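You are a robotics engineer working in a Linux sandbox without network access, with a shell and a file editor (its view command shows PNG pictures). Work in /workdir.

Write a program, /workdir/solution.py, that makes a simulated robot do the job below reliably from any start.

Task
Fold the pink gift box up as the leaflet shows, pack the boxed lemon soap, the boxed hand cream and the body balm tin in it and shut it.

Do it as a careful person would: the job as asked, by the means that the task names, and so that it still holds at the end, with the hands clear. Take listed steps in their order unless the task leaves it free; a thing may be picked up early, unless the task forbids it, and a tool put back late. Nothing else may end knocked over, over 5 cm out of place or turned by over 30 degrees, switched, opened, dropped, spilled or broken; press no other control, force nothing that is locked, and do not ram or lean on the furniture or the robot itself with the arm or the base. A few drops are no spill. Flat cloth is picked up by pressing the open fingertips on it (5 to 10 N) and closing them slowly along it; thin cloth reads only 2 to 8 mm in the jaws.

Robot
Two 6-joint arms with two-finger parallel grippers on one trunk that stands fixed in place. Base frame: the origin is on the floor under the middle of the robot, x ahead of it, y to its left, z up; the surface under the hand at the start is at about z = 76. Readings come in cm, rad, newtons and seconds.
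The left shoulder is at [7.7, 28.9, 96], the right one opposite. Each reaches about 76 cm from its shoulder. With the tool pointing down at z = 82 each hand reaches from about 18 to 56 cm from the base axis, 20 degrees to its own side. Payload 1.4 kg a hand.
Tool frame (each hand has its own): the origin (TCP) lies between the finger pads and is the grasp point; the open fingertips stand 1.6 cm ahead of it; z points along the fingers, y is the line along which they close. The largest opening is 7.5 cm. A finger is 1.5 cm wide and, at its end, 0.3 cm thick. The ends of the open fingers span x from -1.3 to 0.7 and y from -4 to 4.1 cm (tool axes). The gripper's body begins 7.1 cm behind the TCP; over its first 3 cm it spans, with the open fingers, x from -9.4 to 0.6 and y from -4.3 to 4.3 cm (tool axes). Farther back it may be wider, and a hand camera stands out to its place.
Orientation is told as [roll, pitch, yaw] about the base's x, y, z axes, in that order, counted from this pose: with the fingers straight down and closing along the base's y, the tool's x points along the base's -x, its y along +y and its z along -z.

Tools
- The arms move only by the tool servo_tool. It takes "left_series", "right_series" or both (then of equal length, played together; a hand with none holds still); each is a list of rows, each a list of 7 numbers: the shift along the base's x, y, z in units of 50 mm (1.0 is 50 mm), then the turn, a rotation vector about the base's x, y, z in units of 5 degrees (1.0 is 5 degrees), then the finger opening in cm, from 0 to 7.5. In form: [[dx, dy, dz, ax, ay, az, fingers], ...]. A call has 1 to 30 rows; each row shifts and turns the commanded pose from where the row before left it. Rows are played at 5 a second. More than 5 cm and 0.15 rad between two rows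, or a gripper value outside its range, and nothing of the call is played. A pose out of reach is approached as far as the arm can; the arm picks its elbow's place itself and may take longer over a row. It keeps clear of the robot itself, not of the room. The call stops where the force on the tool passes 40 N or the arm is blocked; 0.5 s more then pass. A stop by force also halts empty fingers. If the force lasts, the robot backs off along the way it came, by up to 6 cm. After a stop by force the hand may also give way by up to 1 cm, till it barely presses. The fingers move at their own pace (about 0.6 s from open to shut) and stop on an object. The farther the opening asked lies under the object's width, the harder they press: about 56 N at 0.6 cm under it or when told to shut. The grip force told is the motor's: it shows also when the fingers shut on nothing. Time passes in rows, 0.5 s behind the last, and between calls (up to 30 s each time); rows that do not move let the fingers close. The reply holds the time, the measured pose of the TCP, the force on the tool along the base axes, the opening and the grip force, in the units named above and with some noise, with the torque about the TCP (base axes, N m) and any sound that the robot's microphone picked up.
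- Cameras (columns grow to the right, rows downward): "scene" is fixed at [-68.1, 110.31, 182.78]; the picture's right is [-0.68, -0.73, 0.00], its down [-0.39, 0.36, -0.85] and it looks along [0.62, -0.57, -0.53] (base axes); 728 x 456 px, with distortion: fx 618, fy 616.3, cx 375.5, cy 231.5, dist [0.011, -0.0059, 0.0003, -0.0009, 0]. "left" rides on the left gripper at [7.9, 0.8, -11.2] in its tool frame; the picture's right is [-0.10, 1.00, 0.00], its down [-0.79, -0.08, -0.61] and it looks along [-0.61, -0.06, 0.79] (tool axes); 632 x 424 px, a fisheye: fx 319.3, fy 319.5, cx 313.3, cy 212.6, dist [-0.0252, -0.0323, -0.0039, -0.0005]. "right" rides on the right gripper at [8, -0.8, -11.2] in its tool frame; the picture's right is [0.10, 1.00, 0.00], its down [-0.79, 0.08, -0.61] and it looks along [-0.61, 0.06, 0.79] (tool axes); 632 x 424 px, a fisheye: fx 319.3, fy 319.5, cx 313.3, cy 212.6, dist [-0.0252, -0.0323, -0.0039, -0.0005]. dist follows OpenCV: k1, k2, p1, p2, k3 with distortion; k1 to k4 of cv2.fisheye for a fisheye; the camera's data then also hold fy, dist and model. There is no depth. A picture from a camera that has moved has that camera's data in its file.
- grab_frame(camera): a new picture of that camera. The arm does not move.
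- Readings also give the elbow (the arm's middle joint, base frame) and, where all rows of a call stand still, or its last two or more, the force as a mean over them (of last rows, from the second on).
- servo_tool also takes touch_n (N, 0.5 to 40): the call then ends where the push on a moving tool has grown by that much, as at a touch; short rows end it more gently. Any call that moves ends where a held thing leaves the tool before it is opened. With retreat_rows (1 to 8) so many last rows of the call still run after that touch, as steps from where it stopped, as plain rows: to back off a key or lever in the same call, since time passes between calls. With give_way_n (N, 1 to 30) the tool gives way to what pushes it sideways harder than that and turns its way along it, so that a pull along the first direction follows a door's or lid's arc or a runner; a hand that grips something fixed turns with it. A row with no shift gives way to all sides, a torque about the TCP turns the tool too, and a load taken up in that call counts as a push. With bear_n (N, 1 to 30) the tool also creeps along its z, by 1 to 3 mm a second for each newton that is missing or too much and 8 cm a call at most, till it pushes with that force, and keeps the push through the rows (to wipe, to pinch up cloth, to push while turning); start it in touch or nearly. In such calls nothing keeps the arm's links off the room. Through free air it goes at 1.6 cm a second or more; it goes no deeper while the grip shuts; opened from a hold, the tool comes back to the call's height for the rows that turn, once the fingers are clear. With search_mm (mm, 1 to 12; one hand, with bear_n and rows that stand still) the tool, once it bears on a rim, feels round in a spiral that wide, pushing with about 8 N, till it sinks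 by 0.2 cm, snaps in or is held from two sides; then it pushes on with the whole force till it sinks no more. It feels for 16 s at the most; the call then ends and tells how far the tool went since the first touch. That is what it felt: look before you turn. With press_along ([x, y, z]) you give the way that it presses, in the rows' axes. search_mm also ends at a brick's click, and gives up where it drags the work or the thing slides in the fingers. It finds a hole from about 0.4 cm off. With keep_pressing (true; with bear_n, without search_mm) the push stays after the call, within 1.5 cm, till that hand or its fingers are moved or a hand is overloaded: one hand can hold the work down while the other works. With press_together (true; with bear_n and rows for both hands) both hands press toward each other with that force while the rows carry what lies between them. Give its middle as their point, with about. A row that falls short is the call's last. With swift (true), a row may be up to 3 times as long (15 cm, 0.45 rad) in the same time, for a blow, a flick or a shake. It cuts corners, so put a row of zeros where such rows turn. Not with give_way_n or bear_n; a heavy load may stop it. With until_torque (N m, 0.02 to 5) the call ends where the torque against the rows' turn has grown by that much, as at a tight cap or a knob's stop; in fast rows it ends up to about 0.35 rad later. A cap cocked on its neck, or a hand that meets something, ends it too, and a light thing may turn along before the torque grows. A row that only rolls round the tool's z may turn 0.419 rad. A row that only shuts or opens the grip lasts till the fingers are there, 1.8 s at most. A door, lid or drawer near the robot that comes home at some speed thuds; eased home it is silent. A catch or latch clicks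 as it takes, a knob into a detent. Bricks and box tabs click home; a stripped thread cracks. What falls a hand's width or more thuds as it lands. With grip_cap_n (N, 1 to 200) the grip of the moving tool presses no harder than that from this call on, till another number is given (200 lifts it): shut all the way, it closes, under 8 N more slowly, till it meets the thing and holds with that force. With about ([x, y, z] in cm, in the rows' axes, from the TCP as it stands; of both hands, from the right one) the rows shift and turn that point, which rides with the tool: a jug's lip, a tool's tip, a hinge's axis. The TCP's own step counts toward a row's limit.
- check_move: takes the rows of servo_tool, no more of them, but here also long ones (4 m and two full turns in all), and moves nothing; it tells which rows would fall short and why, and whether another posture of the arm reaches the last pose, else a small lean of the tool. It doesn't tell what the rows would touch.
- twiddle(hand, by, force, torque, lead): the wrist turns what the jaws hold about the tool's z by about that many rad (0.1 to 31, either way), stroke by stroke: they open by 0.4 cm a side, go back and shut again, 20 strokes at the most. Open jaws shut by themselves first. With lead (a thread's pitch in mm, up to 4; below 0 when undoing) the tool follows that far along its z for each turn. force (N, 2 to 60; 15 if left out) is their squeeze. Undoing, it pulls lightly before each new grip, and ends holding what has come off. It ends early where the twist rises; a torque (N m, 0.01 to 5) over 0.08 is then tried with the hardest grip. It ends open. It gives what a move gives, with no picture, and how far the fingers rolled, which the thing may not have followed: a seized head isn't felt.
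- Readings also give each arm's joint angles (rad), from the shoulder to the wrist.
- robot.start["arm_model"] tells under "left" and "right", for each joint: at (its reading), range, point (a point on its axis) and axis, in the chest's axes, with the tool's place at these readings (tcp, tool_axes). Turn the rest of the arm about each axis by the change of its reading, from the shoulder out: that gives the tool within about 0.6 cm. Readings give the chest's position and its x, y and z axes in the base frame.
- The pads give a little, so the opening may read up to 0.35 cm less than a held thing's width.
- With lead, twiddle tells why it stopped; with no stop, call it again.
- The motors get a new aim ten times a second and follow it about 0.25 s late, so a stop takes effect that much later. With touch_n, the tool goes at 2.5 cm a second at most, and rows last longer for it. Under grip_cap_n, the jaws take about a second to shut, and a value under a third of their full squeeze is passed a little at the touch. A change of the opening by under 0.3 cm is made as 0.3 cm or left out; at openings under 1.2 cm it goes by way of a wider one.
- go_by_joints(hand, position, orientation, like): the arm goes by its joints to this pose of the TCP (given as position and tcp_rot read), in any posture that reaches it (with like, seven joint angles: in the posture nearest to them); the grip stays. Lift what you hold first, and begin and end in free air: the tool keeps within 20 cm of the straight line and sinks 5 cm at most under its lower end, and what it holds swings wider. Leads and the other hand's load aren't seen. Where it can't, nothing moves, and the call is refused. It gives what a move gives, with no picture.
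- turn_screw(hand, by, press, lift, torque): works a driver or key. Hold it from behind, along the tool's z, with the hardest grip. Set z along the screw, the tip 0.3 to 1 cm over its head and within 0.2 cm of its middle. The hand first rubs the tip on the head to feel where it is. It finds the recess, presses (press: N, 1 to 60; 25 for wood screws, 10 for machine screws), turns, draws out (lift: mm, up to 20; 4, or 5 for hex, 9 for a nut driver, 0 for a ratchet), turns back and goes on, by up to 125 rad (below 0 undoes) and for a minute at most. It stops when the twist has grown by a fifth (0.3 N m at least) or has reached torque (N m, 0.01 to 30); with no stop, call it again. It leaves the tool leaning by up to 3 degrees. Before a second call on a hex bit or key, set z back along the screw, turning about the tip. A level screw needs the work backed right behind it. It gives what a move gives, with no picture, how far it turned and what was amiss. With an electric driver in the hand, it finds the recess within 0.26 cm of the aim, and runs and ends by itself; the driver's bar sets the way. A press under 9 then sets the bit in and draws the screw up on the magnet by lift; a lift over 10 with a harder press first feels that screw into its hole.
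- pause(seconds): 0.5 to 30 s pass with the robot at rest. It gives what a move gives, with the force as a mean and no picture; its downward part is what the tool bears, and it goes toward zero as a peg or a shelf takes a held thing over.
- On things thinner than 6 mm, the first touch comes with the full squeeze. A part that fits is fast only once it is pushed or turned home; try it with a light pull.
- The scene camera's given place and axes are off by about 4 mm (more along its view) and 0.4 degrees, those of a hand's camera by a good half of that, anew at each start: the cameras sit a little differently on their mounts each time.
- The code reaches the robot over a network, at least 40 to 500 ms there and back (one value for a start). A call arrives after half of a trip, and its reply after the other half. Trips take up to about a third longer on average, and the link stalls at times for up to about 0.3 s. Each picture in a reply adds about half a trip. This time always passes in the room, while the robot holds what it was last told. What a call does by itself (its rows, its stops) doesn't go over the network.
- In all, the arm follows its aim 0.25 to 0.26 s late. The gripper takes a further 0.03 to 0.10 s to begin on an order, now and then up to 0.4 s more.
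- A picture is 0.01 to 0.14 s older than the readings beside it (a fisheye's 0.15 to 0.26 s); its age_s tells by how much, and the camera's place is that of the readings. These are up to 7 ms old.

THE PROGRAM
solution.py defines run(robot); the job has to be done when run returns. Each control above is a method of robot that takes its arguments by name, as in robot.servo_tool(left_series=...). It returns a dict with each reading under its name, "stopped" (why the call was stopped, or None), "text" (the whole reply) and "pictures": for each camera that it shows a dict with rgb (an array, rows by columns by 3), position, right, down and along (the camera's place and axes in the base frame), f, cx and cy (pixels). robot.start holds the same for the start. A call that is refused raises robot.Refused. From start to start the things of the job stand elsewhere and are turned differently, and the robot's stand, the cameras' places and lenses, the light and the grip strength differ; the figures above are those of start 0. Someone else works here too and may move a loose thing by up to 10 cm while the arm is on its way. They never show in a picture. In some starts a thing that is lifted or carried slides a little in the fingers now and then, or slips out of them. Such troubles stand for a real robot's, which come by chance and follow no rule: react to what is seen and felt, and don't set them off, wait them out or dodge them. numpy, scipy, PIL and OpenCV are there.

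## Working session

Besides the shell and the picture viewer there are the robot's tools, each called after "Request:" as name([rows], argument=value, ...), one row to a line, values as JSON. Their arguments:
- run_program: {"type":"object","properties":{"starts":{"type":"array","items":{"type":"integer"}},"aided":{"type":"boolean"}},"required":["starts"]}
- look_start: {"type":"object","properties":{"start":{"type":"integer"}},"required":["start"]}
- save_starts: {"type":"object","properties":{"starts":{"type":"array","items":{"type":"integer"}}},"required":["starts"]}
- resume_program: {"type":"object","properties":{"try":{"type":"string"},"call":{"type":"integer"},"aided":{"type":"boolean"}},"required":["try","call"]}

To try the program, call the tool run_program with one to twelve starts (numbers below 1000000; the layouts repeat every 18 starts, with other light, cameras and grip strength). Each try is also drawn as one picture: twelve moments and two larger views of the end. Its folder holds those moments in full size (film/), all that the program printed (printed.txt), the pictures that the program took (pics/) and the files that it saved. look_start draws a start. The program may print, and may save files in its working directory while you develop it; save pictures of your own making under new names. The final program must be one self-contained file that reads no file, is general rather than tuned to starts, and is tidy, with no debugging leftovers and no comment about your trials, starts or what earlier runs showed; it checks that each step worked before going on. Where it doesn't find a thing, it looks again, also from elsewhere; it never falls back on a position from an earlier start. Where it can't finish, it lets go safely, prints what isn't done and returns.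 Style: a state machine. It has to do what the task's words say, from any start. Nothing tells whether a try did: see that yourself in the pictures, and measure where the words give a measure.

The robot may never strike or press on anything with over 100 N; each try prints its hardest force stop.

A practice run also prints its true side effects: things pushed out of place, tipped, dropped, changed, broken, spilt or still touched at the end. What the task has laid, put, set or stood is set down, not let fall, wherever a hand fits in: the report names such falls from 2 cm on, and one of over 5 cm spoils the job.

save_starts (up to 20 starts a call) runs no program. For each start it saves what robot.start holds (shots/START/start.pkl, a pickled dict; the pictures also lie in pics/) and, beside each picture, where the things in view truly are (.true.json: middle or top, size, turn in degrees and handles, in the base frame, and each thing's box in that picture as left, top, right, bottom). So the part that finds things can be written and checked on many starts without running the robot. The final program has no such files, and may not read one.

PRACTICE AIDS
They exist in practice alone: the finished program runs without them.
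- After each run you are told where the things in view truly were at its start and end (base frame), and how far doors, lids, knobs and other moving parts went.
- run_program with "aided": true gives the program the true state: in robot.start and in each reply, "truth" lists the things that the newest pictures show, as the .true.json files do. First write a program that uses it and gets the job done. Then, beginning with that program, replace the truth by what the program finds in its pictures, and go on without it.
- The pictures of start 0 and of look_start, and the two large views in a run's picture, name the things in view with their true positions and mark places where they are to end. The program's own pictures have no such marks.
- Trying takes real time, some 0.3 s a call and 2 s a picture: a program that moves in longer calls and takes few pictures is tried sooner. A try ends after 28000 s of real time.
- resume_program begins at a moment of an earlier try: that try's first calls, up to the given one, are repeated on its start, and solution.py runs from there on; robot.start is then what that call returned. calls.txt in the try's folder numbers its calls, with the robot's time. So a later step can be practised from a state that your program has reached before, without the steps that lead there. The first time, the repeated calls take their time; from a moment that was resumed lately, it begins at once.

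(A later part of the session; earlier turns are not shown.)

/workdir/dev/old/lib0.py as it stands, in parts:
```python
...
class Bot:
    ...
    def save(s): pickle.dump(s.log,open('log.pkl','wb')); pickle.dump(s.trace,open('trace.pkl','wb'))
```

```bash
cd /workdir; cat runs/118_start309/log.txt | cut -c1-220 | grep -vE "^\s*$|  \? " | sed -n '/## BACK_WALL/,/## FLAP/p'; python3 - <<'E'
from PIL import Image
import glob
fs=sorted(glob.glob('runs/118_start309/film/*.png'))
ims=[Image.open(f).convert('RGB') for f in fs]
print(ims[0].size)
w,h=ims[0].size
sel=[0,4,6,7,8,9,10,11]
W=Image.new('RGB',(w*2,h*4))
for k,i in enumerate(sel): W.paste(ims[i],((k%2)*w,(k//2)*h))
W.save('/tmp/a.png')
E
```

```text
## BACK_WALL @397 t732 fw89 wt87 iw92 Fs89 Ffe90 Fbe86 Ns89 Nfe90 Nbe86 Nw1? [ 32.9 -10.3   1. ] []
> carry_box left -1 [34. -7.  0.] @397 t732
  look@399 l 160/183 s10 e[ 0.   0.1 -0. ] 
  look@410 l 155/174 s2 e[-0.   0.1 -0.4] 
  = fw89 wt87 iw92 Fs89 Ffe90 Fbe86 Ns90 Nfe90 Nbe86 Nw1? [34.  -7.2  0. ]
> raise_lid @410 t745
> hold_tray @410 t745
  look@412 l 213/232 s4 e[-0.1  0.1 -0.2] 
  = fw89 wt87 iw92 Fs89 Ffe90 Fbe86 Ns90 Nfe90 Nbe86 Nw1? [33.9 -7.2  0. ]
  look@423 l 116/138 s4 e[-0.5 -0.2  0.2] 
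  = fw89 wt87 iw92 bw-2? f1 Fs89? Ffe90 Fbe86? Ns90 Nfe90 Nbe87 Nw1 [34.3 -7.2  0. ]
## WINGS @423 t776 fw89 wt87 iw92 bw-2? f1 Fs89? Ffe90 Fbe86? Ns90 Nfe90 Nbe87 Nw1 [34.3 -7.2  0. ] []
> hold_tray [ 34.  -2. -36.] 16.0 @425 t782
  look@429 l 81/98 s0 e[-0.3 -0.  -0.1] fw86/89
  = fw89 wt87 iw92 bw39 f1? Fs89 Ffe90 Fbe87 Ns90 Nfe90 Nbe87 Nw1? [ 34.4  -1.9 -36. ]
> fold_wing -1 @429 t787
  look@432 r 74/82 s9 e[-0.2  0.1 -0.1] fw85/89
  look@443 r 235/296 s22 e[-0.2  0.1  0.9] fw85/89
  look@445 r 215/310 s3 e[-0.2  0.1  0.9] fw85/89
Setback: the near wing is not seen.
## RECOVER @445 t827 fw89 wt87 iw92 bw38 f-1 Fs89 Ffe90 Fbe87? Ns89 Nfe90? Nbe87 Nw89 [ 34.4  -1.9 -37. ] [0.21, 0.0]
  look@456 r 155/168 s1 e[-0.2  0.   0.2] 
  look@460 l 212/252 s2 e[-0.2 -0.2  0.2] Fw-3/0
  look@462 l 206/276 s5 e[-0.2 -0.2  0.2] 
## WINGS @462 t868 fw89? wt87 iw92? bw40 f-1 Fs89 Ffe90? Fbe86 Ns90 Nfe90 Nbe87 Nw89 [ 35.  -2. -36.] []
> hold_tray [ 34.8  -2.2 -35.8] 16.0 @462 t868
  look@464 l 161/207 s1 e[-0.2 -0.2  0.3] 
  look@470 l 92/107 s1 e[-0.2 -0.1 -0.1] 
  = fw89 wt87 iw93 bw38 f-1 Fs89 Ffe90 Fbe86? Ns90 Nfe90 Nbe87 Nw89? [ 35.   -2.2 -35. ]
> fold_wing 1 @470 t882
  look@472 r 110/158 s6 e[-0.3 -0.2  0.7] wt77/87
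  look@484 r 221/243 s6 e[-0.4 -0.2  0.4] wt74/86
  = fw89 wt86 iw93 bw39 f-4 Fs89? Ffe90 Fbe86? Fw90 Ns90 Nfe90? Nbe87 Nw89 [ 35.3  -2.2 -36. ]
## FLAP @484 t915 fw89 wt86 iw93 bw39 f-4 Fs89? Ffe90 Fbe86? Fw90 Ns90 Nfe90? Nbe87 Nw89 [ 35.3  -2.2 -36. ] []
(640, 400)
```

View /tmp/a.png

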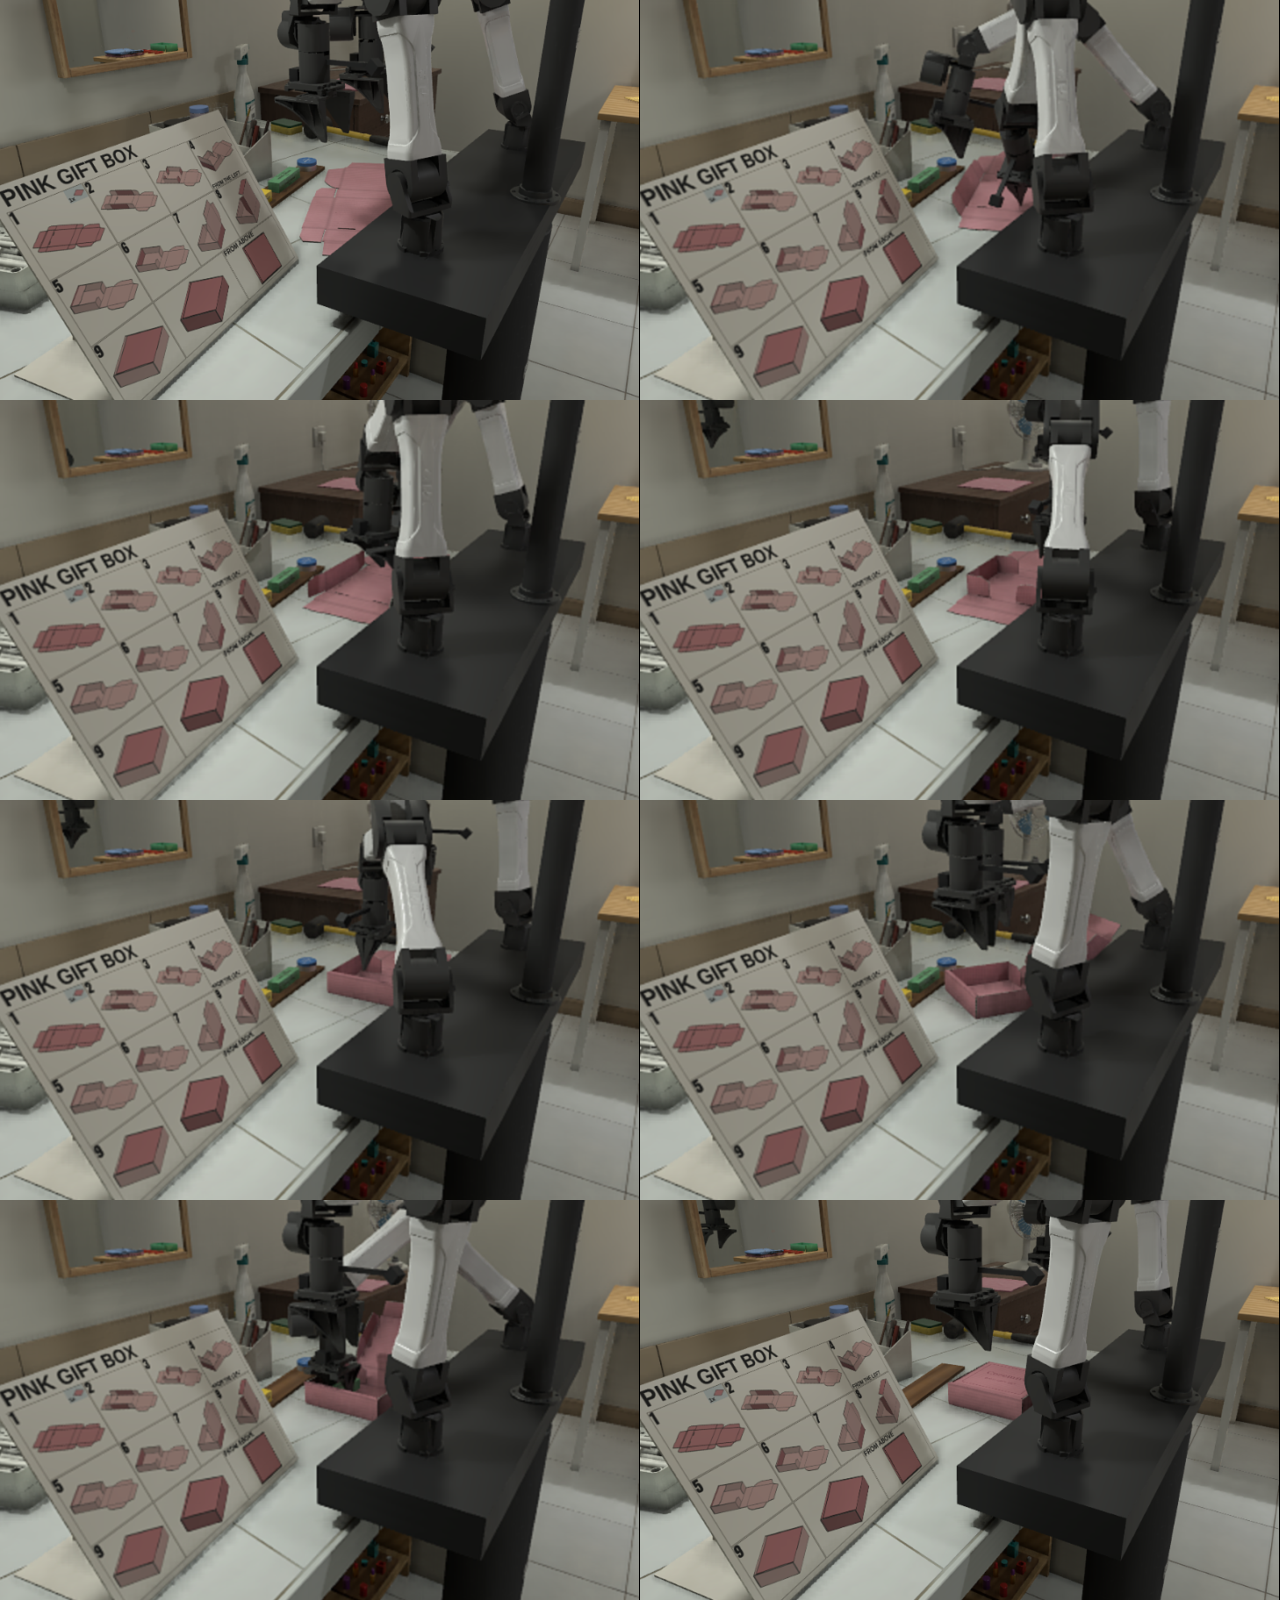

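```bash
cd /workdir; python3 - <<'E'
from PIL import Image
import glob
fs=sorted(glob.glob('runs/118_start309/film/*.png'))
ims=[Image.open(f).convert('RGB').crop((260,90,420,190)).resize((480,300),Image.LANCZOS) for f in fs]
W=Image.new('RGB',(480*3,300*4))
for k,i in enumerate(ims): W.paste(i,((k%3)*480,(k//3)*300))
W.save('/tmp/a.png')
E
ls runs/118_start309/pics | head -100 | tr '\n' ' '
```

```text
000_left.json 000_left.png 000_right.json 000_right.png 000_scene.json 000_scene.png 002_left.json 002_left.png 007_left.json 007_left.png 010_left.json 010_left.png 013_left.json 013_left.png 018_right.json 018_right.png 021_right.json 021_right.png 024_right.json 024_right.png 027_right.json 027_right.png 034_right.json 034_right.png 036_right.json 036_right.png 044_right.json 044_right.png 046_right.json 046_right.png 067_right.json 067_right.png 069_right.json 069_right.png 088_right.json 088_right.png 093_left.json 093_left.png 098_right.json 098_right.png 113_right.json 113_right.png 116_right.json 116_right.png 127_right.json 127_right.png 133_right.json 133_right.png 145_right.json 145_right.png 148_right.json 148_right.png 153_left.json 153_left.png 165_right.json 165_right.png 166_left.json 166_left.png 171_right.json 171_right.png 183_right.json 183_right.png 185_right.json 185_right.png 189_left.json 189_left.png 205_left.json 205_left.png 208_left.json 208_left.png 219_left.json 219_left.png 224_right.json 224_right.png 235_right.json 235_right.png 237_right.json 237_right.png 242_left.json 242_left.png 253_left.json 253_left.png 255_left.json 255_left.png 268_left.json 268_left.png 270_left.json 270_left.png 276_left.json 276_left.png 280_right.json 280_right.png 291_right.json 291_right.png 293_right.json 293_right.png 306_right.json 306_right.png 312_left.json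 312_left.png 
```

View /tmp/a.png

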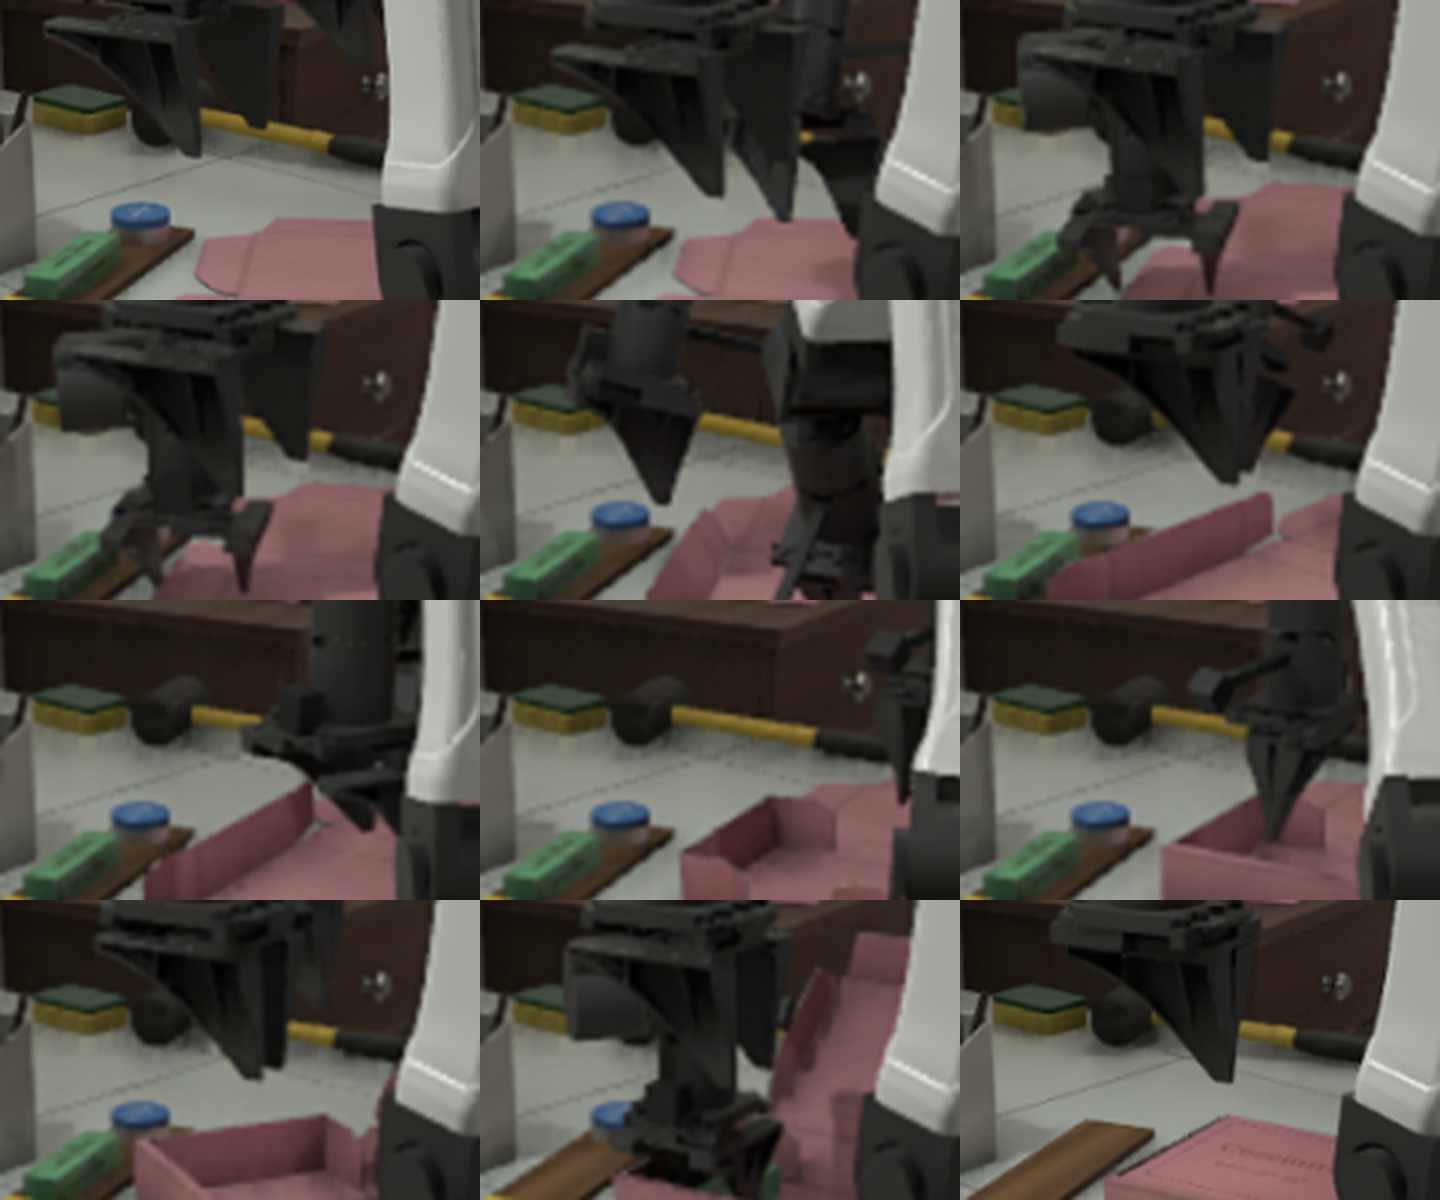

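```bash
cd /workdir; cat src/f_lid.py
```

```text
# ---------------------------------------------------------------- the back wall and the lid

LID_PANELS, JAM_FORCE = ('back wall', 'lid', 'flap'), 17
TRAY_GRASP, LID_VIEW = Goal(vec(-SIDE_CREASE, 4, 2.8), hand(-90, 0, -27)), Goal(vec(-2, 12, 14), hand(0, 0, -38))
BEHIND_WALL, UPPER_FINGER, LOWER_FINGER = vec(2, -8.9, 3.3), finger_toward(hand(), V, 7.26), finger_toward(hand(), -V, 7.)


def lid_frame(wall, lid):
    """The lid's crease, the way along the lid and the way out of its inner face, for two crease angles."""
    return (vec(0, -8.65, HALF_CARD) + 5.11 * polar(-V, UP, wall), polar(-V, UP, wall + lid), polar(-V, UP, wall + lid + 90))


def hold_tray(bot, pose=None, tilt=0.):
    """Have the near side in the left hand, with the box at some pose: tipped up, or pressed on the table."""
    arm = bot.left
    if arm.hold != 'side':
        take_side(arm, NEAR, TRAY_GRASP)
    if pose is not None:
        shift_box(arm, TRAY_GRASP, pose, tilt)
        if not tilt:
            arm.move(Goal(arm.where(), TRAY_GRASP.R, -12 * UP))
        arm.glance()


def raise_lid(bot):
    """Tip the box up, put a finger under the lid, and swing the back wall up as the box comes down."""
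    left, right = bot.arms

    def tipped(tilt, torque=ZERO):
        return Goal(tilted(tilt, TRAY_GRASP.at), rx(-rad(tilt)) @ TRAY_GRASP.R, torque=torque)

    def under(tilt, wall, lid, gap, force=0., lean=45):
        crease, along, inward = lid_frame(wall, lid)
        return Goal(tilted(tilt, crease + 16 * along - gap * inward), hand(-75, 15, lean), force * inward)

    hold_tray(bot)
    right.fly(vec(0, -38, 9), hand(-75, 15, 30), opening=SHUT)
    left.move(*(tipped(tilt, -.07 * U) for tilt in (10, 20, 27)))
    right.move(under(27, -3, -2, 5), speed=2)
    bot.play({left: left.way([tipped(18), tipped(9), TRAY_GRASP._replace(force=-12 * UP)], spin=.05),
              right: right.way([under(18, 15, 8, 1.5, 1), under(9, 35, 12, .5, 1), under(0, 52, 12, .3, 1)])})
    right.move(under(0, 70, 10, .3, 1, 40), under(0, 90, 14, .3, 1, 40))
    bot.wait(4)
    right.move(under(0, 70, 10, .3, 0, 40), under(0, 50, 4, 3, 0, 40), under(0, 30, 0, 4, 0, 40))
    bot.belief.expect('back wall', 38, 8)
    bot.belief.expect('lid', 0, 4)
    for name in ('flap', wing_name(FAR), wing_name(NEAR)):
        bot.belief.expect(name, None, 1)
    bot.belief.loosen(.7, 2.5, 2)
    left.inspect('back wall', {'back wall': 5})


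def fold_wing(bot, su, most=158):
    """Pinch a wing from above and swing it far in over the lid."""
    arm, name = bot.right, wing_name(su)

    def grasp(angle, wall=None, twist=0.):
        box = bot.box
        crease, along, inward = lid_frame(box['back wall'] if wall is None else wall, box['lid'])
        out, tip = polar(su * U, inward, angle), rx(-rad(box['base']))
        z, x = -polar(along, out, 5), -polar(out, along, -5)
        return Goal(tilted(box['base'], crease + WING_CREASE * su * U + 13.2 * along + 3.7 * out),
                    tip @ np.array([x, np.cross(z, x), z]).T, torque=tip @ np.cross(U, inward) * su * twist)

    def drawn_back(goal, distance):
        return goal._replace(at=goal.at - distance * goal.R[:, 2])

    arm.hover(*drawn_back(grasp(bot.box[name]), 5.5)[:2], opening=OPEN)
    start, wall = bot.box[name], bot.box['back wall']
    arm.move(drawn_back(grasp(start), 3), speed=2)
    arm.follow(grasp(start), speed=1, tolerance=.3, repeats=2)
    pinch(arm, name)
    raised = wall + 10 * (su == FAR)
    arm.move(*(grasp(a, np.interp(a, (start, start + 60), (wall, raised)), .18) for a in np.linspace(start, most, 12)[1:]))
    bot.wait(4)
    arm.move(*map(grasp, np.linspace(most, 95, 6)[1:]))
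    arm.grip(3.)
    arm.move(drawn_back(grasp(95), 6), speed=2.5)
    bot.belief.expect(name, 90, 6)
    if bot.box['flap'] > 30:  # the hand has pushed it back
        bot.belief.expect('flap', 20, 12)
    bot.belief.loosen(.4, 1.5, 2.5)
    arm.inspect(name, {name: 55}, from_here=False)


def fold_flap(bot, most=108):
    """Pinch the flap by its end and bend it in; it is left springy, so that it will hold the lid shut."""
    arm = bot.right

    def grasp(wall, lid, angle, back=0., torque=ZERO):
        crease, along, inward = lid_frame(wall, lid)
        out = polar(along, inward, angle)
        R = np.array([-U, np.cross(out, U), -out]).T @ ry(rad(-25))
        return Goal(crease + LID * along + 2.3 * out + 2 * U - back * R[:, 2], R, torque=torque)

    def angles():
        return vec(bot.box['back wall'], bot.box['lid'], bot.box['flap'])

    arm.hover(*grasp(*angles(), back=6)[:2], opening=OPEN)
    start, bent = angles(), vec(24, 5, most)
    rest = vec(start[0] + 3, start[1], 55)
    arm.follow(grasp(*start), speed=1, tolerance=.3, repeats=2)
    pinch(arm, 'flap')
    arm.move(*(grasp(*a, torque=-.15 * U) for a in np.linspace(start, bent, 9)[1:]))
    bot.wait(4)
    arm.move(*(grasp(*a) for a in np.linspace(bent, rest, 7)[1:]))
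    arm.grip(5.)
    arm.move(grasp(*rest, back=6))
    bot.belief.expect('flap', 55, 7)
    bot.belief.loosen(.4, 1.5, 3)
    arm.inspect('flap', {'flap': 25})


def lid_is_down(box):
    return box['back wall'] > 80 and box['back wall'] + box['lid'] > 174


def expect_lid(belief, angles, spread):
    for name, angle in zip(LID_PANELS, angles):
        belief.expect(name, angle, spread)


def spread_side(bot):
    """Tip the near side of the filled box out to its stop: if it leant in, it would catch a wing of the lid."""
    grasp, swing, crease = side_grasp(LEFT, NEAR), ry(-rad(4)), -SIDE_CREASE * U
    take_side(bot.left, NEAR, grasp)
    bot.left.move(Goal(crease + swing @ (grasp.at - crease), swing @ grasp.R))
    release_side(bot.left)


def bring_lid_over(bot):
    """Get the right hand's lower finger behind the upright back wall and its upper finger on the lid."""
    arm, R, wall, lid = bot.right, hand(0, 0, 55), bot.box['back wall'], bot.box['lid']

    def on_lid(wall, least, distance, force=1., gap=0.):
        crease, along, inward = lid_frame(wall, max(lid, least))
        return Goal(crease + distance * along - (HALF_CARD + gap) * inward + BEHIND_WALL * U, R, force * inward)

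    if lid < 30:
        arm.hover(on_lid(wall, 0, 15.5, gap=2.5).at, R, UPPER_FINGER, 7.)
        arm.move(on_lid(wall + 5, 0, 15.5, .5), on_lid(max(wall, 60), 3, 15), on_lid(max(wall, 78), 8, 13), on_lid(89, 14, 10, 1.5),
                 pad=UPPER_FINGER)
        arm.move(on_lid(90, 26, 8, 2.5), on_lid(90, 36, 6.8, 3), pad=UPPER_FINGER, speed=.8)
    else:
        arm.hover(BEHIND_WALL - 10 * V + 2 * UP, R, LOWER_FINGER, 7.)
        arm.follow(*(Goal(BEHIND_WALL - gap * V, R) for gap in (6, 3, 1.5)), pad=LOWER_FINGER, repeats=0)
    arm.follow(Goal(BEHIND_WALL, R), pad=LOWER_FINGER, repeats=1)
    for lean in (48, 42):
        arm.move(Goal(BEHIND_WALL, hand(0, 0, lean), vec(0, 1, -2), -.15 * U), pad=LOWER_FINGER, spin=.04)


def shut_lid(bot):
    """The right hand brings the lid over while the left one tucks its flap in; then the lid is pressed home."""
    left, right = bot.arms
    stop = hand(0, 0, -50)

    def pusher(v, z):
        return Goal(vec(-2, v, z), LID_VIEW.R)

    def on_flap(gape, angle, distance, gap=.15):
        crease, along, inward = lid_frame(90, 90 - gape)
        return pusher(*(crease + LID * along + distance * polar(along, inward, angle)
                        + (HALF_CARD + gap) * polar(along, inward, angle - 90) - .9 * V * (angle > 105))[1:])

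    right.park()
    if bot.box['lid'] < 30:
        spread_side(bot)
    left.hover(vec(-2, 11, 6), stop, opening=SHUT)
    left.follow(Goal(vec(-2, 9.1, 3.8), stop), repeats=1)
    left.hold = 'box'
    bring_lid_over(bot)
    left.move(pusher(13, 5), pusher(12.5, 11.5), on_flap(26, 55, 3.7, .8))
    for lean, *flap in ((39, 26, 60, 3.7), (39, 26, 85, 3.6), (39, 26, 110, 3.5), (39, 26, 112, 3.4),
                        (33, 19, 110, 3.2), (28, 13, 108, 2.8), (25, 10, 104, 2.1), (23, 9, 104, 1.8)):
        goals = {right: (Goal(BEHIND_WALL, hand(0, 0, lean)), LOWER_FINGER), left: (on_flap(*flap), ZERO)}
        bot.play({arm: arm.way([goal], pad, speed=.5, spin=.05, give=arm.present_give()) for arm, (goal, pad) in goals.items()})
        if norm(right.force) > JAM_FORCE:
            raise Setback('the lid jams')
    right.follow(Goal(vec(2, -2.3, 6.1), hand(0, 0, 23)), pad=UPPER_FINGER, repeats=2)
    left.move(pusher(9, 7.5), pusher(11, 9))
    right.move(Goal(BEHIND_WALL, hand(0, 0, 18), -4 * UP, -.3 * U), pad=LOWER_FINGER, spin=.04)
    left.move(pusher(8, 9), pusher(6.5, 6.8))
    left.follow(pusher(6.5, 5.9), pusher(6.5, 5.3), repeats=2)
    bot.wait(4)
    right.move(Goal(BEHIND_WALL + vec(0, -3, 8), hand(0, 0, 15)), pad=LOWER_FINGER, speed=2)
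    left.move(pusher(8, 9), LID_VIEW)
    left.hold = None
    expect_lid(bot.belief, (90, 90, 90), 4)
    bot.belief.loosen(1, 4)


def lid_stays_shut(bot):
    """With both hands off the box, only pink card may show where the lid belongs, and its rim has to lie low."""
    bot.right.park()
    bot.left.fly(LID_VIEW.at, LID_VIEW.R, opening=SHUT)
    view, top = bot.view(LEFT), bot.box.world(grid(range(-6, 7), range(-6, 7), [WALL]))
    covered = (read(view.pink, view.project(top[view.sees(top)])) > .5).mean() > .9
    if not covered:
        expect_lid(bot.belief, (52, 54, 70), 8)
    ajar = [dict(zip(LID_PANELS, angles)) for angles in ((60, 40, 60), (75, 58, 74), (85, 72, 70))]
    bot.left.inspect('lid', *ajar)
    if covered and not lid_is_down(bot.box):
        expect_lid(bot.belief, (90, 90, 90), 4)
        bot.left.inspect('lid', *ajar, from_here=False)
    return covered and lid_is_down(bot.box)
```

```bash
cd /workdir; sed -n '398,462p' runs/118_start309/calls.txt | cut -c1-200; cat src/c_world.py
```

```text
398 733.4 s servo_tool
399 733.5 s grab_frame
400 734.9 s servo_tool
401 735.7 s servo_tool
402 737.5 s servo_tool
403 738.3 s servo_tool
404 739.5 s servo_tool
405 740.3 s servo_tool
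406 741.1 s servo_tool
407 741.9 s servo_tool
408 743.5 s servo_tool
409 744.6 s servo_tool
410 744.7 s grab_frame
411 749.1 s servo_tool
412 749.2 s grab_frame
413 750.6 s servo_tool
414 751.4 s servo_tool
415 753.2 s servo_tool
416 757.1 s servo_tool
417 759.1 s servo_tool
418 760.9 s servo_tool
419 764.3 s servo_tool
420 767.1 s servo_tool
421 771.7 s pause
422 776.5 s servo_tool
423 776.6 s grab_frame
424 781.7 s servo_tool
425 782.5 s go_by_joints
426 784.4 s servo_tool
427 786.5 s servo_tool
428 787.3 s servo_tool
429 787.4 s grab_frame
430 794.4 s servo_tool
431 796.4 s servo_tool
432 796.5 s grab_frame
433 797.7 s servo_tool
434 799.1 s servo_tool
435 800.9 s servo_tool
436 807.5 s servo_tool
437 808.9 s servo_tool
438 813.5 s pause
439 817.1 s servo_tool
440 818.7 s servo_tool
441 819.9 s servo_tool
442 823.0 s servo_tool
443 823.1 s grab_frame
444 826.7 s servo_tool
445 826.8 s grab_frame
446 834.1 s servo_tool
447 834.9 s go_by_joints
448 836.3 s servo_tool
449 837.9 s servo_tool
450 839.1 s servo_tool
451 840.3 s servo_tool
452 846.9 s servo_tool
453 847.7 s servo_tool
454 848.5 s go_by_joints
455 852.7 s servo_tool
456 852.8 s grab_frame
457 858.5 s servo_tool
458 859.3 s go_by_joints
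459 863.7 s servo_tool
460 863.8 s grab_frame
461 868.4 s servo_tool
462 868.4 s grab_frame


# ---------------------------------------------------------------- the leaflet and the goods

DRAWINGS = ((-14.8, 5.5, 3.2), (-2.3, 5.2, 3.6), (12.8, 4.6, 3.4), (-14.8, 14.5, 2), (-4.7, 14.3, 2), (6, 14, 2.2),
            (15.8, 14, 2.3), (-14.8, 23.2, 1.8), (-5, 23.2, 1.8), (5.3, 23.2, 1.8), (15.3, 23.6, 2))


def on_easel(spots):
    """Points of the leaflet (across, up its slope) from the middle of its easel."""
    return np.c_[.48 * spots[:, 1] - 9.65, -spots[:, 0], .88 * spots[:, 1]]


def find_leaflet(views):
    """Balls that cover the leaflet and the foot of its easel, found by its pink drawings; None if it is not seen."""
    spots = grid(np.arange(-20, 20.1, 1), np.arange(1, 28, 1.14))
    outside = np.min([norm(spots - (a, b), axis=1) - r for a, b, r in DRAWINGS], axis=0)
    weights = (outside < 0) / (outside < 0).sum() - (outside > 2) / (outside > 2).sum()
    pose, score = search(views, on_easel(spots), weights, vec(44, 50, 0), (18, 22, rad(30)))
    if score < .4:
        return None
    points = np.vstack([on_easel(grid(np.linspace(-21, 21, 22), np.linspace(0, 30, 16))),
                        grid(np.linspace(-9.6, 9.6, 11), [-21], [0])])
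    return balls(points @ rz(pose[2]).T + vec(*pose[:2], TABLE), .8)


class Good(NamedTuple):
    """A thing to pack: its size, the hues and least saturation of its coloured part, and where that part begins."""
    name: str
    size: tuple
    hues: tuple
    saturation: float
    coloured_from: float = 0.

    @property
    def round(self):
        return self.size[0] == self.size[1]

    def placed(self, points, pose):
        """Its points for a pose: x, y and z of its foot as if it lay flat, its turn, and then any pitch and roll."""
        half = self.size[2] / 2 * UP
        return (points - half) @ attitude(pose).T + half + pose[:3]

    def outline(self, pose, lowest=0.):
        """Points along its upper and lower rim."""
        rim = CIRCLE if self.round else grid((-1, 0, 1), (-1, 0, 1), [0])
        return self.placed(np.vstack([rim * self.size / 2 + z * UP for z in (lowest, self.size[2])]), pose)

    def balls(self, pose):
        across = (np.linspace(-s / 2 + 1, s / 2 - 1, int(s / 1.2)) for s in self.size[:2])
        points = grid(*across, [self.size[2] - 1])
        return balls(self.placed(points[norm(points[:, :2], axis=1) < (1.8 if self.round else 9)], pose), 1.1)


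def attitude(pose):
    return rz(pose[3]) @ ry(pose[4]) @ rx(pose[5]) if is_tipped(pose) else rz(pose[3])


def is_tipped(pose):
    return len(pose) > 4


CREAM = Good('hand cream', (11.5, 3, 2.6), (85, 170), .17)
SOAP = Good('lemon soap', (7.5, 4.8, 2.6), (37, 62), .45)
TIN = Good('body balm tin', (5.2, 5.2, 2.4), (195, 235), .28, 1.4)
GOODS = (CREAM, TIN, SOAP)
CIRCLE = np.array([polar(U, V, a) for a in range(0, 360, 10)])
COMPASS = CIRCLE[:, :2]
MOST_MISFIT = .37


class Patch(NamedTuple):
    """A patch of colour in a view: how far it reaches in each direction in which its end is seen."""
    view: View
    middle: np.ndarray
    directions: np.ndarray
    reach: np.ndarray


def patches(view, good):
    """The patches of a good's colour, each without and with the paler pixels that a glare may have made."""
    hue, saturation, value = np.moveaxis(cv2.cvtColor(cv2.GaussianBlur(view.rgb, (0, 0), .7), cv2.COLOR_RGB2HSV), 2, 0)
    hued = (hue > good.hues[0]) & (hue < good.hues[1]) & (value > 22)
    plain, pale = hued & (saturation > good.saturation), hued & (value > 120) & (saturation > good.saturation / 5)
    found = []
    for mask in (plain, plain | pale):
        mask = cv2.morphologyEx(mask.astype(np.uint8), cv2.MORPH_OPEN, np.ones((2, 2), np.uint8), anchor=(0, 0))
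        labels = cv2.connectedComponents(cv2.morphologyEx(mask, cv2.MORPH_CLOSE, np.ones((7, 7), np.uint8)))[1]
        for label in np.flatnonzero(np.bincount(labels[plain & (labels > 0)]) >= 45):
            pixels = np.argwhere(labels == label)[:, ::-1]
            along = pixels @ COMPASS.T
            seen = read(view.clear, pixels[along.argmax(0)] + 2 * COMPASS, 0) > 0
            found.append(Patch(view, pixels.mean(0), COMPASS[seen], along.max(0)[seen] + .5))
    return [patch for patch in found if len(patch.reach) >= 16]


def misfits(pose, good, seen):
    """How far (cm) a good at some pose reaches beyond these patches, in each of their directions."""
    points = good.outline(pose, good.coloured_from)
    return np.concatenate([((p.view.project(points) @ p.directions.T).max(0) - p.reach)
                           * norm(pose[:3] - p.view.position) / p.view.picture['f'] for p in seen])


def best_fit(good, seen, starts, height, pull):
    """The pose that fills the patches best, with its foot within some heights, and its misfit."""
    limits = np.outer((-1, 1), (np.inf,) * 4 + (1.7,) * (len(starts[0]) - 4))
    limits[:, 2] = height
    fits = [least_squares(lambda pose: np.r_[misfits(pose, good, seen), pull * (pose[2] - start[2])], start,
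                          bounds=limits, loss='soft_l1', f_scale=.3, max_nfev=20) for start in starts]
    pose = min(fits, key=lambda fit: fit.cost).x
    return pose, np.sqrt(np.mean(misfits(pose, good, seen) ** 2))


def fit_good(good, seen, start, height):
    """Fit a good that lies flat, with its foot at about some height."""
    starts = [vec(*start[:2], height, a) for a in rad([0] if good.round else [0, 60, 120])]
    return best_fit(good, seen, starts, (height - .8, height + .5), 2)


def fit_fallen(good, seen, start):
    """Fit a good that may lie anyhow. It counts as flat on the table unless another pose fits far better."""
    on_table = fit_good(good, seen, start, TABLE + .3)
    if on_table[1] < MOST_MISFIT:
        return on_table
    angles = rad(grid((0, 60, 120), (-35, 0, 35, 85), (0, 70)))
    pose, misfit = best_fit(good, seen, [vec(*start[:2], TABLE + 1.5, *a) for a in angles], (TABLE - .4, TABLE + 6), 0)
    if misfit > on_table[1] / 2:
        return on_table
    if good is CREAM:
        pose[5] = wrap(4 * pose[5]) / 4
    level = abs(pose[4]) < .15 and abs(pose[5]) < (1 if good is CREAM else .2)
    return (pose[:4] if level else pose), misfit


def find_good(good, views, around, radius, height=None):
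    """The pose of a good near some place, or None; unless the height at which it lies is known, that takes two views."""
    def spot(patch):
        return patch.view.floor_point(patch.middle, (height or TABLE + 1) + .8 * good.size[2])

    def fit(seen, start):
        return fit_good(good, seen, start, height) if height else fit_fallen(good, seen, start)

    seen = [patch for view in views for patch in patches(view, good) if norm(spot(patch)[:2] - around[:2]) < radius]
    fits = [(*fit([patch], spot(patch)), patch) for patch in seen]
    fits = [(pose, misfit, patch) for pose, misfit, patch in fits if misfit < MOST_MISFIT]
    if not fits:
        return None
    best = min(fits, key=lambda fit: fit[1] + .01 * norm(fit[0][:2] - around[:2]) + .005 * norm(fit[0][:3] - fit[2].view.position))[0]
    same = {patch.view: patch for pose, _, patch in sorted(fits, key=lambda fit: (not is_tipped(fit[0]), -fit[1]))
            if norm(pose[:2] - best[:2]) < (3 if height else 5) and patch.view.locate}
    if len(same) > 1:
        return fit(list(same.values()), best)[0]
    return best if height else None
```

```bash
cd /workdir; ls runs/118_start309/pics/*.png | tail -42 | xargs -n1 basename | tr '\n' ' '; grep -n "def " src/d_robot.py
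```

```text
364_left.png 368_right.png 372_left.png 386_left.png 389_left.png 427_left.png 432_left.png 445_left.png 447_left.png 458_left.png 460_left.png 472_left.png 478_left.png 481_right.png 493_right.png 495_right.png 507_right.png 511_left.png 513_left.png 515_left.png 521_left.png 523_right.png 536_right.png 543_left.png 545_right.png 555_right.png 561_left.png 565_right.png 574_right.png 582_right.png 584_right.png 593_right.png 601_right.png 605_left.png 613_left.png 620_left.png 622_left.png 630_left.png 632_left.png 636_right.png 665_left.png 666_left.png 27:    def __init__(self, bot, name):
37:    def take(self, reply):
43:    def errors(self):
46:    def frame(self, links):
49:    def reach(self, tip, R):
52:    def balls(self):
55:    def error(self, q, give, errors=None):
60:    def links(self):
63:    def aimed_links(self):
66:    def order_for(self, links, give):
70:    def order_toward(self, tip, R, give, opening, before):
85:    def pose(self, pad=ZERO):
90:    def where(self, pad=ZERO):
93:    def solve(self, at, R, pad=ZERO, box=None):
98:    def way(self, goals, pad=ZERO, speed=1.5, spin=.1, give=None, opening=None):
117:    def move(self, *goals, cap=None, **manner):
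120:    def present_give(self):
124:    def follow(self, *goals, pad=ZERO, speed=.7, tolerance=.2, repeats=3):
131:    def limit(self, cap):
136:    def grip(self, opening, cap=FULL_GRIP, rows=4):
139:    def holds_card(self):
142:    def carries(self):
146:    def rise(self, height, opening=None):
154:    def fade(self, q):
158:    def gap(self, q, opening, things):
168:    def plate_gap(self, order, opening):
173:    def room(self, q, opening, things):
181:    def route(self, start, end, opening, floor):
186:        def free(a, b):
202:    def renew_order(self):
210:    def fly_to(self, links, opening=None, floor=0.):
224:    def fly(self, at, R, pad=ZERO, opening=None, floor=0.):
229:    def park(self):
241:    def glance(self, *guesses):
244:    def flies_to_look(self, tip, R, opening):
252:    def overview(self, u, v, z, yaw, lean):
257:    def viewpoints(self, name):
274:    def looks_at(self, name, guesses):
282:    def inspect(self, name, *guesses, from_here=True):
289:    def hover(self, at, R, pad=ZERO, opening=None):
296:    def camera_at(self, q, give, errors):
304:    def __init__(self, robot):
311:    def box(self):
314:    def arm(self, name):
317:    def other(self, arm):
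320:    def fixtures(self):
323:    def obstacles(self, arm):
327:    def play(self, ways, **options):
350:    def take(self, reply):
361:    def wait(self, seconds):
364:    def view(self, camera, picture=None):
378:    def look(self, view, *guesses, about=None):
397:    def can(self, routine, pose, slack):
405:    def seek(self, views, around, spans):
413:    def __init__(self, bot, arm):
416:    def way(self, goals, pad=ZERO, opening=None, **_):
419:    def order_toward(self, tip, R, give, opening, before):
425:    def follow(self, *goals, pad=ZERO, **_):
428:    def fly_to(self, links, opening=None, floor=0.):
431:    def rise(self, height, opening=None):
434:    def glance(self, *guesses):
437:    def inspect(self, name, *guesses, **_):
440:    def park(self):
447:    def __init__(self, bot, pose, slack):
453:    def play(self, ways, **options):
464:    def wait(self, seconds):
468:def tool_step(h, a, b):
474:def servo_rows(h, rows):
```

```bash
cd /workdir; python3 - <<'E'
from PIL import Image
fs=['445_left','447_left','458_left','460_left','472_left','478_left','481_right','493_right','495_right','507_right','511_left','513_left']
W=Image.new('RGB',(474*3,318*4))
for k,f in enumerate(fs): W.paste(Image.open(f'runs/118_start309/pics/{f}.png').convert('RGB').resize((474,318)),((k%3)*474,(k//3)*318))
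W.save('/tmp/a.png')
E
sed -n 140,300p src/d_robot.py
```

```text
        return .1 < self.width < .6

    def carries(self):
        """Whether the fingers are meant to be shut hard on something."""
        return len(self.load) > 0 or self.opening == SHUT and self.cap == FULL_GRIP

    def rise(self, height, opening=None):
        (at, R), other = self.pose(), self.bot.other(self)
        if self.hold and not other.hold and self.gap(self.solve(vec(*at[:2], height), R)[0], OPEN, other.balls()) < 3:
            other.park()
        self.hold = None
        if at[2] < height:
            self.move(Goal(vec(*at[:2], height), R, opening=opening), speed=2.5)

    def fade(self, q):
        self.bot.belief.fade(self.name, min(.97, np.exp(-norm(q - self.anchor) / 1.2)))
        self.anchor = q

    def gap(self, q, opening, things):
        """The least gap between the arm and these balls."""
        frame, middles, radii = self.frame(q), things[:, :3], things[:, 3]
        tip, R, *_ = frame
        near = norm(middles - tip, axis=1) < 32
        close = (middles[near] - tip) @ R
        return min((hand_distance(close, opening) - radii[near]).min(initial=9),
                   (cdist(self.load, close) - radii[near]).min(initial=9),
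                   *((segment_distance(middles, a, b) - radii).min() - radius for a, b, radius in limbs(frame)[1:]))

    def plate_gap(self, order, opening):
        """The gap that the robot reckons between its own plate and the hand, which it takes to be where it is ordered."""
        tip, R, *_ = forward(self.name, order)
        return hand_distance((PLATE_RIM[norm(PLATE_RIM - tip, axis=1) < 22] - tip) @ R, opening).min(initial=9)

    def room(self, q, opening, things):
        """The least gap between the arm and these balls, the table and its own shoulder."""
        tip, R, P, _ = self.frame(q)
        corners = hand_corners(opening) @ R.T + tip
        return min(self.gap(q, opening, things), corners[:, 2].min() - TABLE,
                   segment_distance(corners, P[0] - 12 * UP, P[1]).min() - 6,
                   segment_distance(corners, P[1], P[2]).min() - 4)

    def route(self, start, end, opening, floor):
        """Postures from start to end between which the arm keeps clear of everything."""
        things, chance = self.bot.obstacles(self), np.random.default_rng(0)
        ends = [(q, self.room(q, opening, things)) for q in (start, end)]

        def free(a, b):
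            for q in chance.permutation(np.linspace(a, b, int(np.abs(b - a) @ JOINT_TRAVEL / 2) + 2)):
                needed = min(2, *(gap - .3 + .1 * np.abs(q - at) @ JOINT_TRAVEL for at, gap in ends))
                if self.room(q, opening, things) < needed or self.frame(q)[0][2] < TABLE + floor:
                    return False
            return True

        for attempt in range(2000):
            count = 0 if attempt == 0 else 1 + attempt % 2 * (attempt > 60)
            detour = [np.clip(start + t * (end - start) + chance.normal(0, min(.1 + attempt * .003, .6), 6),
                              LIMITS[:, 0] + .15, LIMITS[:, 1] - .15) for t in np.sort(chance.random(count))]
            postures = [start, *detour, end]
            if all(free(a, b) for a, b in zip(postures, postures[1:])):
                return postures
        raise Setback(f'the {self.name} arm finds no free way')

    def renew_order(self):
        """Tell a free hand its ordered pose outright: rows only say steps, and the robot may have lost count of them."""
        robot, (tip, R, *_) = self.bot.robot, forward(self.name, self.order)
        angles = Rotation.from_matrix(R @ DOWN.T).as_euler('xyz')
        with contextlib.suppress(robot.Refused):
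            self.bot.take(robot.go_by_joints(hand=self.name, position=(tip - R @ TIP).tolist(), orientation=angles.tolist(),
                                             like=np.insert(self.order, 2, 0).tolist()))

    def fly_to(self, links, opening=None, floor=0.):
        """Go through free air to a posture, with the fingertips at least so far above the table."""
        opening, self.hold = self.opening if opening is None else opening, None
        if norm(self.force) < 6 and norm(tool_step(self.name, self.joints, self.order)[0]) > 2.2:
            self.order, self.give = self.joints, NO_GIVE
            self.renew_order()
        self.fade(links)
        postures = self.route(self.aimed_links(), links, max(opening, self.width), floor)
        rows = []
        for a, b in zip(postures, postures[1:]):
            count = int(max(np.abs(b - a) @ JOINT_TRAVEL / 4, np.abs(b - a).max() / .14)) + 1
            rows += [(self.order_for(q, NO_GIVE), NO_GIVE, opening) for q in np.linspace(a, b, count + 1)[1:]]
        self.bot.play({self: rows + rows[-1:]})

    def fly(self, at, R, pad=ZERO, opening=None, floor=0.):
        opening, box = self.opening if opening is None else opening, self.bot.box
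        order = self.order_toward(box.world(at - R @ pad), box.axes @ R, NO_GIVE, opening, self.solve(at, R, pad)[0])
        self.fly_to(order + self.error(order, NO_GIVE), opening, floor)

    def park(self):
        """Go out of the way of the box and of the other arm."""
        s, things = SIDE[self.name], self.bot.obstacles(self)
        places = [self.reach(vec(x, s * y, z), hand(s * yaw, lean_u, s * lean_v))[0]
                  for (x, y, z), yaw, lean_u, lean_v in PARKING[self.name == RIGHT:]]
        best = max(places, key=lambda q: min(self.room(q, OPEN, things), 3.5)
                   + .1 * min(norm(self.frame(q)[0][:2] - self.bot.box.place[:2]), 20))
        if np.abs(best - self.links()).max() > .15:
            self.rise(9.5 if self.hold else 2)
            self.fly_to(best)
            self.renew_order()

    def glance(self, *guesses):
        return self.bot.look(self.bot.view(self.name), *guesses)

    def flies_to_look(self, tip, R, opening):
        """Fly to a pose in the base frame if there is room for that, and tell whether there was."""
        links, margin = self.reach(vec(*tip), R)
        if margin < .08 or self.room(links, opening, self.bot.obstacles(self)) < 1.5:
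            return False
        self.fly_to(links, opening)
        return True

    def overview(self, u, v, z, yaw, lean):
        s = SIDE[self.name]
        x, y, z = self.bot.box.world(vec(u, s * v, z))
        return (np.clip(x, 27, 42), y, z), hand(s * yaw, 0, s * lean)

    def viewpoints(self, name):
        """Postures in which the hand's camera should show the angle of a panel, the best first."""
        bot, box, index, rated = self.bot, self.bot.box, crease_index(name), []
        view = View(self.name, bot.robot.start['pictures'][self.name], bot.gains[self.name], bot.other(self).balls())
        view.position, view.axes = self.camera_at(self.joints, NO_GIVE, self.errors)
        view.blank_out(*self.frame(self.joints + self.error(self.joints, NO_GIVE))[:2], SHUT)
        things, middle = bot.obstacles(self), box.middle(name)
        for angles, spot in itertools.product(grid(range(-90, 91, 45), (0, 25), (-30, 0, 30)), ((2, 0, 9), (6, 0, 13))):
            links, margin = self.reach(middle - hand(*angles) @ spot, hand(*angles))
            if margin > .15 and self.room(links, OPEN, things) > 3:
                view.position, view.axes = self.camera_at(self.order_for(links, NO_GIVE), NO_GIVE, self.errors)
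                edges = Edges(view, box)
                slopes = np.abs((edges.motion[:, index] * view.slope(edges.point, edges.normal)).sum(1))
                worth = np.minimum(slopes, 40) @ np.where(edges.lined, .6, 1) * ramp(len(slopes), 25, 80)
                rated.append((worth / (1 + np.abs(links - self.joints) @ JOINT_TRAVEL / 120), links))
        return [links for worth, links in sorted(rated, key=lambda pair: -pair[0]) if worth > 50]

    def looks_at(self, name, guesses):
        """Look at a panel from the best places until it shows, and tell whether it did."""
        for links in self.viewpoints(name)[:9:3]:
            self.fly_to(links, SHUT)
            if self.bot.look(self.bot.view(self.name), *guesses, about=name).shows(name):
                return True
        return False

    def inspect(self, name, *guesses, from_here=True):
        """Measure the angle of a panel that has just been worked on, if need be from other places."""
        bot, free = self.bot, self.bot.other(self) if self.hold else self
        if not (from_here and bot.look(bot.view(self.name), *guesses, about=name).shows(name) or free.looks_at(name, guesses)):
            bot.doubted = name
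            raise Setback(f'the {name} is not seen')

    def hover(self, at, R, pad=ZERO, opening=None):
        """Fly to where a piece of work begins, and make sure that the box is still in its place."""
        self.fly(at, R, pad, opening)
        before, fit = self.bot.box.place, self.glance()
        if fit and (norm(self.bot.box.place - before) > 2.5 or fit.expected[0] > 50 and fit.share < .35):
            raise Setback('the box is not where it was')

    def camera_at(self, q, give, errors):
        tip, R, *_ = forward(self.name, q + self.error(q, give, errors), errors[SHIFT])
        return tip + R @ (self.seat[0] + errors[SEAT][:3]), R @ turn(errors[SEAT][3:]) @ self.seat[1]
```

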